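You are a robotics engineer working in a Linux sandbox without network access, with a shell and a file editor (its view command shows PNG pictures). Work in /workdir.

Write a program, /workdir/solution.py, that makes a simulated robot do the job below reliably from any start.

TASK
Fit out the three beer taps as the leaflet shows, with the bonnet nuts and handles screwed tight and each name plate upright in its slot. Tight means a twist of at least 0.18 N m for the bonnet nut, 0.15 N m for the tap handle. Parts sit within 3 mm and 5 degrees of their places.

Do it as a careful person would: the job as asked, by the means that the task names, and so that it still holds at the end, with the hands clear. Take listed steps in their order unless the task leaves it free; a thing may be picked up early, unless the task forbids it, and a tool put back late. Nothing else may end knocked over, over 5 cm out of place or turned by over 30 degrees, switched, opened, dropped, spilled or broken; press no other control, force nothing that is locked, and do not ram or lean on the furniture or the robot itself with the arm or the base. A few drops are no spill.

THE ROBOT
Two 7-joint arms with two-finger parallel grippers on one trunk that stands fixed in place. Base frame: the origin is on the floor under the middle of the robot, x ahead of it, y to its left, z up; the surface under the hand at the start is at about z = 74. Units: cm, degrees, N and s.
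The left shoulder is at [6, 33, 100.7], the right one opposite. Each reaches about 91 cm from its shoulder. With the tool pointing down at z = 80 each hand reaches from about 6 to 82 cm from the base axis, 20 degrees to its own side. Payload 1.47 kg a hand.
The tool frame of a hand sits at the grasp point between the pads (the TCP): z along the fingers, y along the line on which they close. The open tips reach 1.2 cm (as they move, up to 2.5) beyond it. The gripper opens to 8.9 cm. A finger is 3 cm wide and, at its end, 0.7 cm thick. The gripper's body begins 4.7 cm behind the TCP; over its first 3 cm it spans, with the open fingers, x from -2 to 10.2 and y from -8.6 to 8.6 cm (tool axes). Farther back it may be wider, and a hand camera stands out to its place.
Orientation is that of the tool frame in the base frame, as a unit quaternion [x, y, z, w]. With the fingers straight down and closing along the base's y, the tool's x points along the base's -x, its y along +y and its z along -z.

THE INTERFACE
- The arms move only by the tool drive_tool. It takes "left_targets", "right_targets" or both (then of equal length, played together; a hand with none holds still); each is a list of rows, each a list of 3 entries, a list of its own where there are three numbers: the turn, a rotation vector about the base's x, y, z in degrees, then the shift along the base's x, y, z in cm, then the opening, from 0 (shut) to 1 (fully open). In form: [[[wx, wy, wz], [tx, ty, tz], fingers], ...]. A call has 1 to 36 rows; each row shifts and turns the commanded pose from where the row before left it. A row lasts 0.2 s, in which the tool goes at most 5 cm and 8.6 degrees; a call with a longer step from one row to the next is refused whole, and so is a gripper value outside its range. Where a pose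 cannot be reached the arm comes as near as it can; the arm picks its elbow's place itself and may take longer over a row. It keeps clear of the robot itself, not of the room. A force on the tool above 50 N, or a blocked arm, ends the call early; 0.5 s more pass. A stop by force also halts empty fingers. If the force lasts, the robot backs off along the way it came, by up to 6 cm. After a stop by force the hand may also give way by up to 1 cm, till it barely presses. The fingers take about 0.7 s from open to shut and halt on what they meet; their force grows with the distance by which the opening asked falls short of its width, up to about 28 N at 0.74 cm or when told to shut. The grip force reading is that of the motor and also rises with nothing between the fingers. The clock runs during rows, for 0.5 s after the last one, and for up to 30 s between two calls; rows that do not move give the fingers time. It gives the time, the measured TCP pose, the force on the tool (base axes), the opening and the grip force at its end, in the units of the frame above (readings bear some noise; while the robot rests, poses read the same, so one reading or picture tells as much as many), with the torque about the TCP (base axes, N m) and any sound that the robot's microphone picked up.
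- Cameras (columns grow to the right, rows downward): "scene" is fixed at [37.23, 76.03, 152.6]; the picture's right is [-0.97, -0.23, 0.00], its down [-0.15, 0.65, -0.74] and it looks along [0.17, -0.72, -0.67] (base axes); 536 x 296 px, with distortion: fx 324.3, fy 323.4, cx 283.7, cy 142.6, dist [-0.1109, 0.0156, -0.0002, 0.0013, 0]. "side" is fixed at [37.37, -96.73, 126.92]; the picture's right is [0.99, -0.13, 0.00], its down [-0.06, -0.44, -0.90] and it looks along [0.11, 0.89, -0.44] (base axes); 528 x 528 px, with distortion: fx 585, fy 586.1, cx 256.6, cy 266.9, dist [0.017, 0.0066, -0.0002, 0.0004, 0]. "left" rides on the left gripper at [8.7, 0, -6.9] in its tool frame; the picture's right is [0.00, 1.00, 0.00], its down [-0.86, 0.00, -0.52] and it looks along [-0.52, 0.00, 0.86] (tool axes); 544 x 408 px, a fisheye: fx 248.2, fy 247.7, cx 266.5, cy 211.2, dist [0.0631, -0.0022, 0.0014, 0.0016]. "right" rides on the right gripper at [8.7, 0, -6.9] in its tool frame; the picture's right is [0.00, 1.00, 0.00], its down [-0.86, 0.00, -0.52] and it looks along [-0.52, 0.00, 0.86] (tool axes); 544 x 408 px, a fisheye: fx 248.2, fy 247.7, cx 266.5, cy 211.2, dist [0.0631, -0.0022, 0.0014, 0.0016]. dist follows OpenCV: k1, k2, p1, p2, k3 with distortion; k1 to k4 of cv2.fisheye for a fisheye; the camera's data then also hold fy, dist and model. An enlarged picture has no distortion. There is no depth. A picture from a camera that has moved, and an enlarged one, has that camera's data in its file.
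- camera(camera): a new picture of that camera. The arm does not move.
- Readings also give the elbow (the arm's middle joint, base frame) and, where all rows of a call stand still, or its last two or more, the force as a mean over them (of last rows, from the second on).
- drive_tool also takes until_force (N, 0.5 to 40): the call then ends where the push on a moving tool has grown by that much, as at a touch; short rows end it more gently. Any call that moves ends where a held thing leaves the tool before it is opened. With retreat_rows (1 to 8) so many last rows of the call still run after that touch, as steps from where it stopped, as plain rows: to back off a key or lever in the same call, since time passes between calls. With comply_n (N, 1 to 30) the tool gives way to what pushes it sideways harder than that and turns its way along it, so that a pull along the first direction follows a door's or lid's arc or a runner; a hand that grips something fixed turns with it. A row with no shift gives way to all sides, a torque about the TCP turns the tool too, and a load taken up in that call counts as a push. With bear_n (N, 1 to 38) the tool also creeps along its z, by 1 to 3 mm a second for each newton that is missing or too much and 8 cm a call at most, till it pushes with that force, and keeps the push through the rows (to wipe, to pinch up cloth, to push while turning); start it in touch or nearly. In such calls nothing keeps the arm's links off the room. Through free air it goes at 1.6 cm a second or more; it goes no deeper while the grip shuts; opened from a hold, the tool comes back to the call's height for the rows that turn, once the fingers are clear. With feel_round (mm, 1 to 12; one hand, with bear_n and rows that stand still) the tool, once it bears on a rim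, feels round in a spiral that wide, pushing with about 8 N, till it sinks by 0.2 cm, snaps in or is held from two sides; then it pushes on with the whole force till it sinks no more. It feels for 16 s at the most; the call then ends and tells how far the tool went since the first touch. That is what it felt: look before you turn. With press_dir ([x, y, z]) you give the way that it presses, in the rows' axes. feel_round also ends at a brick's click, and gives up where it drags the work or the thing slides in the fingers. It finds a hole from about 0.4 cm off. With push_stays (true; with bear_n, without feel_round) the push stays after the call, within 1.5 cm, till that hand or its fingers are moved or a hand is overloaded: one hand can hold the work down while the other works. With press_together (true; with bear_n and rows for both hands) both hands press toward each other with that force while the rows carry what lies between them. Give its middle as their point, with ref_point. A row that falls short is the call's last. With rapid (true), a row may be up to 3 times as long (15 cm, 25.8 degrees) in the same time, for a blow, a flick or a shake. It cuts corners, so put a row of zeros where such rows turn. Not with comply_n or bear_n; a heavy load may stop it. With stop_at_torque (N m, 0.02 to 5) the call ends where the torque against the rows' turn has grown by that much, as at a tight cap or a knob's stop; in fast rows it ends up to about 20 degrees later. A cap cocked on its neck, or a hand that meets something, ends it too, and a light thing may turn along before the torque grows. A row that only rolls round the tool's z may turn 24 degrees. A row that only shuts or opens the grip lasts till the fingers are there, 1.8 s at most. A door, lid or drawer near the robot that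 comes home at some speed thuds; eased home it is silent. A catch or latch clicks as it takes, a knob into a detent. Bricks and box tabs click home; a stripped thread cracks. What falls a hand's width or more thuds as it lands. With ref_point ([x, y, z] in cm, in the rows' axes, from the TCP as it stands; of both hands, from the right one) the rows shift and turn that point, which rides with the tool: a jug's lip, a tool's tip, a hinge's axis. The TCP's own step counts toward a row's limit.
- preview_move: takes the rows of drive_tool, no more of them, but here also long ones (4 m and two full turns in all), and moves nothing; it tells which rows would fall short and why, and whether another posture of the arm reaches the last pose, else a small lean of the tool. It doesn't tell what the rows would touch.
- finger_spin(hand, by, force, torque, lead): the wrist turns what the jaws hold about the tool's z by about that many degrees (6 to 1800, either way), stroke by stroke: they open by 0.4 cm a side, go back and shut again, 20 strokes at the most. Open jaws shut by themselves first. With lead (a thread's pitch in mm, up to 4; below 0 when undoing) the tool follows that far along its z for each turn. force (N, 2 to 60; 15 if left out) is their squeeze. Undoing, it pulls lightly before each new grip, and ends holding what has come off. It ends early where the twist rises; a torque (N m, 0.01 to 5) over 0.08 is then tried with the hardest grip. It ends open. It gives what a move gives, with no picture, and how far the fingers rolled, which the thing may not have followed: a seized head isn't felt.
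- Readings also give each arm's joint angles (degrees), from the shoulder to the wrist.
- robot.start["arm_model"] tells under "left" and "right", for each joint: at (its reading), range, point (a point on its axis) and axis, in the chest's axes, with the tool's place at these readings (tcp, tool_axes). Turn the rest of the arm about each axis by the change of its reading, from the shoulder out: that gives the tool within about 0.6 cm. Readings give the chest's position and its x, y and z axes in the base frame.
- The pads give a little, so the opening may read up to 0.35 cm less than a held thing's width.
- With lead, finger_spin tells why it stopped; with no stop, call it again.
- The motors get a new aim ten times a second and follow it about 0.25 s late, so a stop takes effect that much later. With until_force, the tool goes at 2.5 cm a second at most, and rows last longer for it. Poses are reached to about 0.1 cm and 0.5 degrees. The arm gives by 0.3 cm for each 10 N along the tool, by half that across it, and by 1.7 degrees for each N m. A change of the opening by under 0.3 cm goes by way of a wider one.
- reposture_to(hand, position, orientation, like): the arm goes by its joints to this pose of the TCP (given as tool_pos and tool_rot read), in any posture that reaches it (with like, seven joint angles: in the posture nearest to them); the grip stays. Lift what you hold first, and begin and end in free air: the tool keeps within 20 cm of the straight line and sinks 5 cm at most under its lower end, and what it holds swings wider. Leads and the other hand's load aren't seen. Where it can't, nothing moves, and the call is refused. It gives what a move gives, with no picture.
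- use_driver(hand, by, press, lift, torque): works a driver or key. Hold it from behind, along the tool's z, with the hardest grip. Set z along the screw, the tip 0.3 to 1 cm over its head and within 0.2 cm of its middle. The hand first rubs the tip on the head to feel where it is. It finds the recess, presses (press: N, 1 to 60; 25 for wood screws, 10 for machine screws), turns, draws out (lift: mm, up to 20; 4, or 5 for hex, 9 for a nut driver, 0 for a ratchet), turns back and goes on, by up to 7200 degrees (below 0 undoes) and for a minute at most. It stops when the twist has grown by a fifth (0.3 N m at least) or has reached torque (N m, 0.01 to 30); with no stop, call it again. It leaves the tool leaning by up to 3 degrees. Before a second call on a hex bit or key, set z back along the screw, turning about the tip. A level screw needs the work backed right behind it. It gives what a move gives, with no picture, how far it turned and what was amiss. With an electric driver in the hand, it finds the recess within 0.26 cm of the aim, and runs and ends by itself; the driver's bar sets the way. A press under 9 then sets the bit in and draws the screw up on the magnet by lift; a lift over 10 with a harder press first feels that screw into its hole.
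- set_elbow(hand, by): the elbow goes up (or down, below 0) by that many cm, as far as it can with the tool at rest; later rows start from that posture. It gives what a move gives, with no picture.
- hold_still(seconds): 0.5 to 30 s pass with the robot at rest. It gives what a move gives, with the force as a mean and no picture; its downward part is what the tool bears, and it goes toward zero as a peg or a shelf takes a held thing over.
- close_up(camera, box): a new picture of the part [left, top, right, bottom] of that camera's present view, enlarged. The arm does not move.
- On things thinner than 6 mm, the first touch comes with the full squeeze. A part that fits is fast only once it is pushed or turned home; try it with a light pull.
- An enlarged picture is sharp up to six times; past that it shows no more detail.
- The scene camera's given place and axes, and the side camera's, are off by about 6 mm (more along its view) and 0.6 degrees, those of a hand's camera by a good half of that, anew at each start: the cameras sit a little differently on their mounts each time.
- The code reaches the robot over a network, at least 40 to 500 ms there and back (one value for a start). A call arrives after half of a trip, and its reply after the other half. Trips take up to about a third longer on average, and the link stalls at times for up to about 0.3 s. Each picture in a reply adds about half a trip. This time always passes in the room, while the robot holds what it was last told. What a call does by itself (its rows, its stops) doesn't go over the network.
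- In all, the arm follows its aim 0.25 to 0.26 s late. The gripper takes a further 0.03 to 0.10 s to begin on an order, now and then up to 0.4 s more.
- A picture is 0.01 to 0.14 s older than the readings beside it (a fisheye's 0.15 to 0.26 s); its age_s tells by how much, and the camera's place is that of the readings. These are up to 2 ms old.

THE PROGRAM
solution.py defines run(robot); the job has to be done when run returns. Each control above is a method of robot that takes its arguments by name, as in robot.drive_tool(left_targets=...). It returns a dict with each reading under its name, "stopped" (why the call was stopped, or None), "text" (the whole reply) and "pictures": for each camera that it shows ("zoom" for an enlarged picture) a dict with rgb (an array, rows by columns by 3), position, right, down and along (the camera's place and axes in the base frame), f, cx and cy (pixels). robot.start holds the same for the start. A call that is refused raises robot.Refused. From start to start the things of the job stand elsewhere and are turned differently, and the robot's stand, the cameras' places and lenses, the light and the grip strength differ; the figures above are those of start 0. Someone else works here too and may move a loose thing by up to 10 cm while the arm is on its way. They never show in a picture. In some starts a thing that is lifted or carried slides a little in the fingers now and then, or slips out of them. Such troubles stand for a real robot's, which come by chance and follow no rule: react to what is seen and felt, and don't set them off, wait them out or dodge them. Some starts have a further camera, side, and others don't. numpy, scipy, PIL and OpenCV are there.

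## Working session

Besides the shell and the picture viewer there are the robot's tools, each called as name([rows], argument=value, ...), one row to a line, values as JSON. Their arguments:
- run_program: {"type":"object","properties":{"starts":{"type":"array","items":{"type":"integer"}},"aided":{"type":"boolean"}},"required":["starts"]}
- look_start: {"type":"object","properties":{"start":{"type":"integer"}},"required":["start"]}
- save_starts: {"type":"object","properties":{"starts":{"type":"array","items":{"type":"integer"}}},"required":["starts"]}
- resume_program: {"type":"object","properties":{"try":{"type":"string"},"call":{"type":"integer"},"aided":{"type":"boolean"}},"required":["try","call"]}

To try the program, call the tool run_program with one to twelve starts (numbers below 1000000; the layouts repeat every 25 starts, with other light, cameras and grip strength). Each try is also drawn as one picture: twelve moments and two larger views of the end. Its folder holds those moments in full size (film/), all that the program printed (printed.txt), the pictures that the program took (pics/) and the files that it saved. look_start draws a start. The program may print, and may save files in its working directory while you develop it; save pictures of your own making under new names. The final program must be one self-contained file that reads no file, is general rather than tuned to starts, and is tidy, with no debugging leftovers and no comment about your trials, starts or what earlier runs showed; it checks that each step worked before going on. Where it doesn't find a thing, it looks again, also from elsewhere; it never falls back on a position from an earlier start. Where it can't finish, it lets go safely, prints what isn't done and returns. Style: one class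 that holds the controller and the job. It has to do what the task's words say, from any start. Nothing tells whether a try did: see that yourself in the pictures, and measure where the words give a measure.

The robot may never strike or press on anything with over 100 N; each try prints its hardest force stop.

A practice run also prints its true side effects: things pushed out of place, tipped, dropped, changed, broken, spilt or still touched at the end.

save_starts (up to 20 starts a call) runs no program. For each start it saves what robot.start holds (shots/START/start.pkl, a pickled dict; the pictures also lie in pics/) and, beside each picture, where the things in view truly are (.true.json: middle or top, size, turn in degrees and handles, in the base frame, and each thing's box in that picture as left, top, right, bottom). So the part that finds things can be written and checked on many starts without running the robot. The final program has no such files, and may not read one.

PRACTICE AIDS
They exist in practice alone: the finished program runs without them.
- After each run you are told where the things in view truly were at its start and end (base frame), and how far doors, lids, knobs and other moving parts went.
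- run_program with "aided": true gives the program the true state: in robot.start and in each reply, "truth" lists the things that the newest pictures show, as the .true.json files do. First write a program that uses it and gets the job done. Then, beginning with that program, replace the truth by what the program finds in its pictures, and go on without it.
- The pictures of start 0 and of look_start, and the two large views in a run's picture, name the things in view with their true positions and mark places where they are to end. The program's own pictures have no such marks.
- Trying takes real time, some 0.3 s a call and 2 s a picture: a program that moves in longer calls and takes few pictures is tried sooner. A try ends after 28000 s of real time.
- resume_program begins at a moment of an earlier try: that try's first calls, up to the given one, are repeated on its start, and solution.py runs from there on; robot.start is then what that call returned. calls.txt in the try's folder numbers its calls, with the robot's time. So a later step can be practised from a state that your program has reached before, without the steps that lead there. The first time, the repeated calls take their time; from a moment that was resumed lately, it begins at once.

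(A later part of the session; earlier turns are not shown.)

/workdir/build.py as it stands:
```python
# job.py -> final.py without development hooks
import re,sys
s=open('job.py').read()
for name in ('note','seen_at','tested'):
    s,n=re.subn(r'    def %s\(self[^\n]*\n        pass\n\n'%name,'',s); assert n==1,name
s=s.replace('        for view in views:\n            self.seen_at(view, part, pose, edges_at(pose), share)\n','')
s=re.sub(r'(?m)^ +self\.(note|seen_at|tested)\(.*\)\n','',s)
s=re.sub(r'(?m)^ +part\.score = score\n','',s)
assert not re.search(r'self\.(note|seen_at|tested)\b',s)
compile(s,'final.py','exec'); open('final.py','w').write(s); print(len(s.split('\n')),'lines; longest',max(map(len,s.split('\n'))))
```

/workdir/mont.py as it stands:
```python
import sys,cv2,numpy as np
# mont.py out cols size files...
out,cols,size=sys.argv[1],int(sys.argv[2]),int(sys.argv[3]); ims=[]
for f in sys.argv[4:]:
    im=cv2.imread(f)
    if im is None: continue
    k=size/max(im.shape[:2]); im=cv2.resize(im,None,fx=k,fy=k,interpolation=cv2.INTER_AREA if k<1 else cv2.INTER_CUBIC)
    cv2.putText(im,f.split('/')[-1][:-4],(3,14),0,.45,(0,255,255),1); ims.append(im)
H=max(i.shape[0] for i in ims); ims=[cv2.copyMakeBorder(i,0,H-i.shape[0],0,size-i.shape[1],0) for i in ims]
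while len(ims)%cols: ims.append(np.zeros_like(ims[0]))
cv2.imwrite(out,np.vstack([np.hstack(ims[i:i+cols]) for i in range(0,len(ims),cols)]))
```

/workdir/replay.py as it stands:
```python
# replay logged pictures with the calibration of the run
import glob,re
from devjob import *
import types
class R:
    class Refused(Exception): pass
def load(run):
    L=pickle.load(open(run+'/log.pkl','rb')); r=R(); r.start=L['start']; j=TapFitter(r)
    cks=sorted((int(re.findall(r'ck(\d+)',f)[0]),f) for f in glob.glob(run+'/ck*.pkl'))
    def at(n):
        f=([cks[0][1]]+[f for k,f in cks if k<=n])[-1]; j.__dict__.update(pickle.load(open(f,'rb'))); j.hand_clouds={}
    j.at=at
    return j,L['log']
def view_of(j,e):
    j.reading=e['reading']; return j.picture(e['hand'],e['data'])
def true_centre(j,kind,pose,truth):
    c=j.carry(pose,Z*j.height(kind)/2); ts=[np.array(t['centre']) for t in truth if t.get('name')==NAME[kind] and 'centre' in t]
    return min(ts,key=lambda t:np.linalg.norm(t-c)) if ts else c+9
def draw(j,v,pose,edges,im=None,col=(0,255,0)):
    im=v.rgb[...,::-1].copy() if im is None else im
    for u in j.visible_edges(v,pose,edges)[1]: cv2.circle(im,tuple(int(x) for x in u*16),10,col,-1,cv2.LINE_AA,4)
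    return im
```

```bash
cd /workdir && ls && cat col2.py; wc -l job.py; ls runs | tail -20
```

```text
__pycache__
a.txt
b.txt
build.py
cal.pkl
cl.sh
col1.py
col2.py
dev2.py
devjob.py
dropjob.py
e.py
e1.py
ed.py
fail.pkl
fail10.pkl
fail17.pkl
fail3.pkl
fail5.pkl
fail6.pkl
final.py
fit.py
flips.py
g1.pkl
g2.pkl
geo1.py
geo2.py
job.py
job_v1.py
job_v2.py
job_v3.py
job_v4.py
job_v5.py
job_v6.py
job_v7.py
lay.py
lay.txt
lg.sh
lib.py
m.png
m1.png
m2.png
mktruth.py
mont.py
o1.txt
o2.txt
off.py
parts.pkl
pics
rectg.py
replay.py
runs
shots
solution.py
st.py
st2.py
start0
stuck13.pkl
stuck7.pkl
t1.py
t10.py
t11.py
t12.py
t13.py
t14.py
t15.py
t16.py
t17.py
t18.py
t19.py
t2.py
t20.py
t21.py
t22.py
t23.py
t24.py
t25.py
t26.py
t27.py
t28.py
t29.py
t3.py
t30.py
t31.py
t32.py
t33.py
t34.py
t35.py
t36.py
t37.py
t38.py
t4.py
t40.py
t41.py
t42.py
t5.py
t6.py
t7.py
t8.py
t8.txt
t9.py
tight.py
tight2.py
top.py
tri.py
truth.json
truth.py
world.py
wrap.py
zm.py
from replay import *
import collections
G=collections.defaultdict(list)
for run in sorted(glob.glob('runs/035_*')+glob.glob('runs/022_*')+glob.glob('runs/023_*')+glob.glob('runs/031_*')):
    if not os.path.exists(run+'/log.pkl'): continue
    j,L=load(run); sh={int(m[0]):float(m[1]) for m in re.findall(r'#(\d+) t\S+ seen \w+ \w* ([\d.]+)',open(run+'/log.txt').read())}
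    for e in L:
        k=e.get('kind')
        if k in (None,'rail','nut') or sh.get(e['n'],0)<KINDS[k].seated: continue
        j.at(e['n']); v=j.develop(view_of(j,e)); pose=e['pose']
        if e['held']: v.depth[:]=FAR
        else: j.occlude([v],j.fixtures['taps'])
        mode='held' if e['held'] else 'seat' if pose[2,3]>81 else 'loose'
        best=[]
        for col in {'washer':['orange'],'collar':['black']}.get(k,list(TAPS)):
            fs=[]
            for name,pts in j.colour_samples(SimpleNamespace(kind=k,colour=col))[:2 if e['held'] else 1]:
                pts=j.carry(pose,pts[pts[:,:2]@j.carry(np.linalg.inv(pose),v.eye)[:2]>=0])[None]; px=j.project(v,pts); s=j.seen(v,pts,px)
                fs.append(j.likeness(j.sample(v.colours,px)[s],name).mean() if s.mean()>.3 else 2)
            best.append(min(fs))
        G[k,mode].append((round(float(max(best)),2),run[5:8]+run[14:],e['n'],sh[e['n']]))
for k,v in sorted(G.items()): print(k,len(v),'unseen',sum(x[0]==2 for x in v),sorted(v)[:5])
2063 job.py
033_start89
033_start91
033_start93
033_start94
033_start97
034_start110
034_start115
034_start99
035_start100
035_start102
035_start104
035_start105
035_start108
035_start109
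035_start110
035_start111
035_start117
035_start120
035_start121
035_start123
```

```bash
cd /workdir && sed -i "s/+glob.glob('runs\/031_\*')//" col2.py && timeout 550 python3 col2.py; cp job.py job_v8.py
```

```text
('collar', 'held') 38 unseen 0 [(0.66, '035110', 154, 0.98), (0.73, '035102', 335, 0.97), (0.75, '035111', 355, 1.0), (0.78, '035108', 467, 0.9), (0.81, '035102', 351, 0.98)]
('collar', 'loose') 52 unseen 0 [(0.0, '035123', 87, 0.82), (0.0, '035123', 101, 0.82), (0.0, '035123', 115, 0.83), (0.0, '035123', 161, 0.76), (0.25, '035109', 400, 0.92)]
('collar', 'seat') 36 unseen 0 [(0.78, '035104', 411, 0.99), (0.79, '035111', 393, 0.93), (0.8, '035102', 341, 0.94), (0.8, '035109', 413, 0.93), (0.81, '035117', 457, 0.95)]
('handle', 'held') 64 unseen 0 [(0.0, '035109', 547, 0.86), (0.0, '035110', 613, 0.85), (0.0, '035110', 626, 0.77), (0.06, '035110', 624, 0.74), (0.15, '035110', 628, 0.8)]
('handle', 'loose') 76 unseen 1 [(0.35, '035109', 86, 1.0), (0.48, '035123', 313, 0.95), (0.78, '035123', 315, 0.97), (0.93, '035105', 145, 0.96), (0.94, '035105', 43, 0.95)]
('handle', 'seat') 70 unseen 0 [(0.99, '035111', 415, 0.94), (1.0, '035100', 485, 0.95), (1.0, '035100', 512, 0.97), (1.0, '035100', 527, 0.98), (1.0, '035100', 554, 0.99)]
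('plate', 'held') 38 unseen 0 [(0.79, '035123', 335, 0.9), (0.8, '035102', 115, 1.0), (0.8, '035108', 113, 1.0), (0.8, '035109', 183, 0.99), (0.8, '035120', 131, 1.0)]
('plate', 'loose') 36 unseen 0 [(0.75, '035102', 77, 1.0), (0.75, '035108', 72, 0.99), (0.76, '035104', 84, 0.98), (0.77, '035100', 80, 1.0), (0.77, '035104', 97, 0.98)]
('plate', 'seat') 36 unseen 0 [(0.75, '035102', 88, 1.0), (0.75, '035104', 95, 0.98), (0.76, '035100', 107, 0.98), (0.76, '035108', 101, 1.0), (0.76, '035117', 159, 1.0)]
('washer', 'held') 41 unseen 0 [(0.51, '035117', 214, 0.81), (0.61, '035100', 166, 0.98), (0.62, '035109', 214, 0.95), (0.66, '035109', 230, 0.9), (0.67, '035117', 232, 0.88)]
('washer', 'loose') 70 unseen 0 [(0.62, '035108', 124, 1.0), (0.68, '035120', 139, 1.0), (0.69, '035111', 157, 1.0), (0.71, '035109', 222, 1.0), (0.8, '035102', 152, 1.0)]
('washer', 'seat') 36 unseen 0 [(0.0, '035123', 554, 0.72), (0.73, '035109', 219, 1.0), (0.76, '035109', 236, 1.0), (0.81, '035109', 204, 1.0), (0.85, '035111', 170, 1.0)]
```

```bash
cd /workdir && (timeout 500 python3 t16.py 10 5 2>&1 | tail -8 | cut -c1-250) & (cd /workdir; timeout 500 python3 t40.py job washer 2 2>&1 | tail -8 | cut -c1-250; timeout 200 python3 t40.py job collar 2 2>&1 | tail -8 | cut -c1-250); wait
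```

```text
['job', 'washer', '2'] 52 [0.01 0.12 0.21] time [0.02 0.05 0.07] [(0.6, '117', 245, 1)]
['job', 'collar', '2'] 52 [0.   0.05 0.07] time [0.03 0.05 0.09] []
10 109s sim 796 free handle [ 2.75 18.7   4.7 ] | down handle [-26.   6.] | free handle [ 4.75 49.5   1.2 ] | down handle [-20.  30.] | free rail [-6.65  5.9   0.8 ] | drag False -> [-6.7  5.9] | withdraw False -> [-6.7  5.9] | blockers [('nut', ([-1
5 91s sim 686 free handle [4.35 9.9  4.7 ] | down handle [-23.  21.] | R | free handle [-15.85  13.4    4.7 ] | down handle [-26.   3.] | free washer [-6.05 -6.    0.4 ] | R | drag True -> [-16.5  -6. ] | free washer [-3.75  3.4   0.4 ] | R | drag Fa
```

```bash
cd /workdir && grep -n -E "^#(54[0-9]|55[0-9]) " runs/035_start109/log.txt | cut -c1-220 | head -30; ls runs/035_start109/ov | grep -E "^05[45]"; sed -n '/def has_colours/,/def /p;/def measure_held/,/^    def [a-ln-z]/p' job.py
```

```text
583:#541 t1297.8 seen handle held 0.82 moved [-0.01 -0.11 -0.27] [-1.4   0.18 -0.05] true None
587:#544 t1319.5 put handle [0.42 0.1  0.96]
590:#547 t1322.5 seen handle held 0.86 moved [-0.19 -0.42  2.43] [-14.81   1.42  -0.28] true None
592:#549 t1326.3 seen handle held 0.76 moved [-0.23  0.74 -2.38] [15.14  1.81  0.63] true None
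594:#551 t1331.0 seen handle held 0.74 moved [0.05 0.01 0.05] [-0.29 -0.32  0.06] true None
598:#554 t1357.2 put handle [ 0.13  0.   -0.29]
601:#557 t1360.5 seen handle  0.99 moved [0.16 0.07 0.1 ] [0.68 0.04 0.  ] true None
0541_handle.jpg
0547_handle.jpg
0549_handle.jpg
0551_handle.jpg
0557_handle.jpg
    def has_colours(self, view, pose, samples):
        """Whether the near side of a thing at a pose has its colours, wherever a view shows enough of it to tell."""
        for name, points in samples:
            points = self.carry(pose, points[points[:, :2] @ self.carry(np.linalg.inv(pose), view.eye)[:2] >= 0])[None]
            pixels = self.project(view, points)
            seen = self.seen(view, points, pixels)
            if seen.mean() > 0.3 and self.likeness(self.sample(view.colours, pixels)[seen], name).mean() < 0.18:
                return False
        return True

    def portrait(self, hand, part):
    def measure_held(self, hand):
        """Find in an enlarged picture how the held part sits in the fingers. Returns by how much that has changed."""
        part, tool = self.load[hand], self.tool(hand)
        view = self.develop(self.close_up(hand, self.carry(tool @ part.in_hand, KINDS[part.kind].watch), KINDS[part.kind].view))
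        if part.kind != "rail":
            view.depth[:] = FAR
        self.occlude([view], self.obstacles(skip=tuple(self.fixtures)))
        edges, samples, known = self.edges_of(part.kind), self.colour_samples(part), tool @ part.in_hand
        pads = self.shifted(tool, self.carry(known, Z * KINDS[part.kind].hold) - tool[:3, 3])

        def slid(pose, shift, turn):
            return pads @ self.pose(shift, self.turn(turn)) @ np.linalg.inv(pads) @ pose

        def refined(near):
            """The best pose near one, the share of its edges borne out, and its worth, which a long slide lessens."""
            spread = [0.3, 0.1, 0.2, 3 if part.kind == "handle" else 0.5, 3, 0.5]
            pose, share = self.fit([view], edges, lambda values: slid(near, values[:3], values[3:]), spread, (0.2, 0.12, 0.08))
            share *= self.has_colours(view, pose, samples)
            slide = np.linalg.inv(pads) @ pose @ np.linalg.inv(known) @ pads
            return pose, share, share - np.linalg.norm(slide[:3, 3]) / 30 - np.linalg.norm(self.turn_of(slide)) / 250

        def by_edges(turn):
            reach = 1.6 if part.kind in RINGS else 2.8
            shifts = self.grid([-reach] * 2, [reach] * 2, 0, 0.13).reshape(-1, 3)[:, [0, 2, 1]] @ tool[:3, :3].T
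            turned = slid(known, 0 * Z, Y * turn)
            return self.search([view], edges, [self.shifted(turned, shift) for shift in shifts], 0.13)[0]

        def by_colours(turn):
            masks = np.dstack([0.3 * self.likeness(view.colours, name) for name, _ in samples]).astype(np.float32)
            near = slid(known, 0 * Z, Y * turn)
            for size in (1.0, 0.6, 0.35, 0.2):
                slides = self.random.normal(size=(1500, 6)) * [1.0, 0, 1.0, 4, 9, 0] * size
                slides[len(slides) // 2] = 0
                poses = [slid(near, slide[:3], slide[3:]) for slide in slides]
                near, _ = self.search([SimpleNamespace(**{**vars(view), "contrasts": masks})], edges, poses, 0.6 * size)
            return near

        pose, share, worth = refined(known)
        searched, enough = (by_colours, 0.9) if part.kind == "handle" else (by_edges, 0.8)
        for turn in (0, 5, -5, 10, -10, 16, -16, 23, -23):
            if share < enough:
                pose, share, worth = max((pose, share, worth), refined(searched(turn)), key=lambda result: result[2])
        self.seen_at(view, part, pose, edges, share)
        if share < KINDS[part.kind].sure:
            raise self.Setback("the %s is not seen in the fingers" % part.kind)
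        slide = np.linalg.inv(known) @ pose
        change = max(np.linalg.norm(slide[:3, 3]), np.linalg.norm(self.turn_of(slide)) / 14)
        if change > 0.25 or part.kind not in RINGS:
            part.in_hand = np.linalg.inv(tool) @ pose
        return change

    def seen_at(self, view, part, pose, edges, share):
```

```bash
cd /workdir && python3 mont.py m.png 4 380 runs/035_start109/ov/05{41,47,49,51}_handle.jpg; cat t42.py
```

```text
# in-hand search under made-up slides, on logged pictures
from replay import *
import importlib,sys
mod=importlib.import_module(sys.argv[1]); kind=sys.argv[2]; N=int(sys.argv[3])
rng=np.random.default_rng(1); res=[]
for run in sorted(glob.glob('runs/0[23][0139]_*')):
    if not os.path.exists(run+'/log.pkl') or not glob.glob(run+'/ck*') or run[5:8] in ('020','021'): continue
    j,L=load(run); j.__class__=mod.TapFitter
    es=[e for e in L if e.get('kind')==kind and e['held']]
    first=None
    for e in es[-N:] if not run.endswith('110') else es[-7:]:
        j.at(e['n']); j.reading=e['reading']; tool=j.tool(e['hand']); true=np.linalg.inv(tool)@e['pose']
        hard=run.endswith('110') and e['n']>600
        if hard:
            if first is None: first=np.linalg.inv(tool)@e['old']
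            true=first
            if e['n']>620: continue
        v=j.develop(view_of(j,e))
        ps=[p for p in j.parts if p.kind==kind and not p.fitted]
        p=max(ps,key=lambda p:TapFitter.has_colours(j,v,tool@true,TapFitter.colour_samples(j,p)[:1]))
        j.close_up=lambda *a:view_of(j,e); j.load={h:p if h==e['hand'] else None for h in HANDS}
        for trial in range(4 if hard else 2):
            pads=j.pose(j.carry(true,Z*KINDS[kind].hold)); s=rng.uniform(-1,1,3)*[1,0,1]*(.5 if kind in RINGS else 1.0)*(trial>0); t=rng.uniform(-1,1,3)*[3*(kind=='handle'),12,0]*(trial>0)
            p.in_hand=pads@j.pose(s,j.turn(t))@np.linalg.inv(pads)@true; t0=time.time()
            try: j.measure_held(e['hand']); err=np.linalg.norm((tool@p.in_hand-tool@true)[:2,3])
            except j.Setback: err=9
            res.append((err,run[-3:],e['n'],trial,time.time()-t0))
er=np.array([r[0] for r in res]); print(sys.argv[1:],len(er),np.percentile(er,[50,75,90]),'time',np.percentile([r[4] for r in res],[50,90,100]),[(round(float(r[0]),1),*r[1:4]) for r in res if r[0]>.4])
```

View /workdir/m.png

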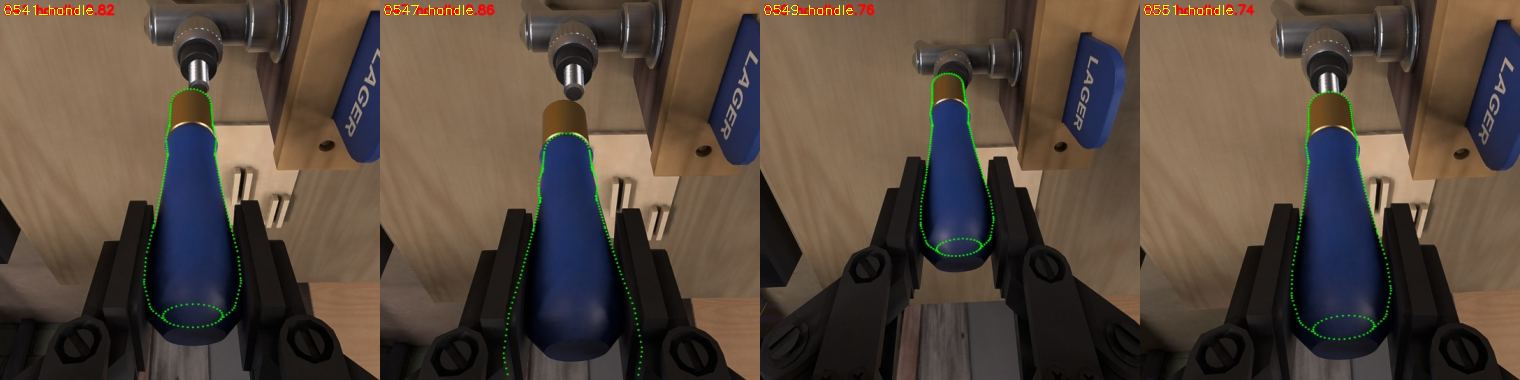

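```bash
cd /workdir && cp wrap.py solution.py && cat solution.py && python3 build.py && wc -l final.py; df -h /workdir | tail -1
```

```text
import sys; sys.path.insert(0,'/workdir')
from devjob import *
def run(robot): go(robot)
2041 lines; longest 146
2040 final.py
/dev/vda        252G  5.8G   76G   8% /
```

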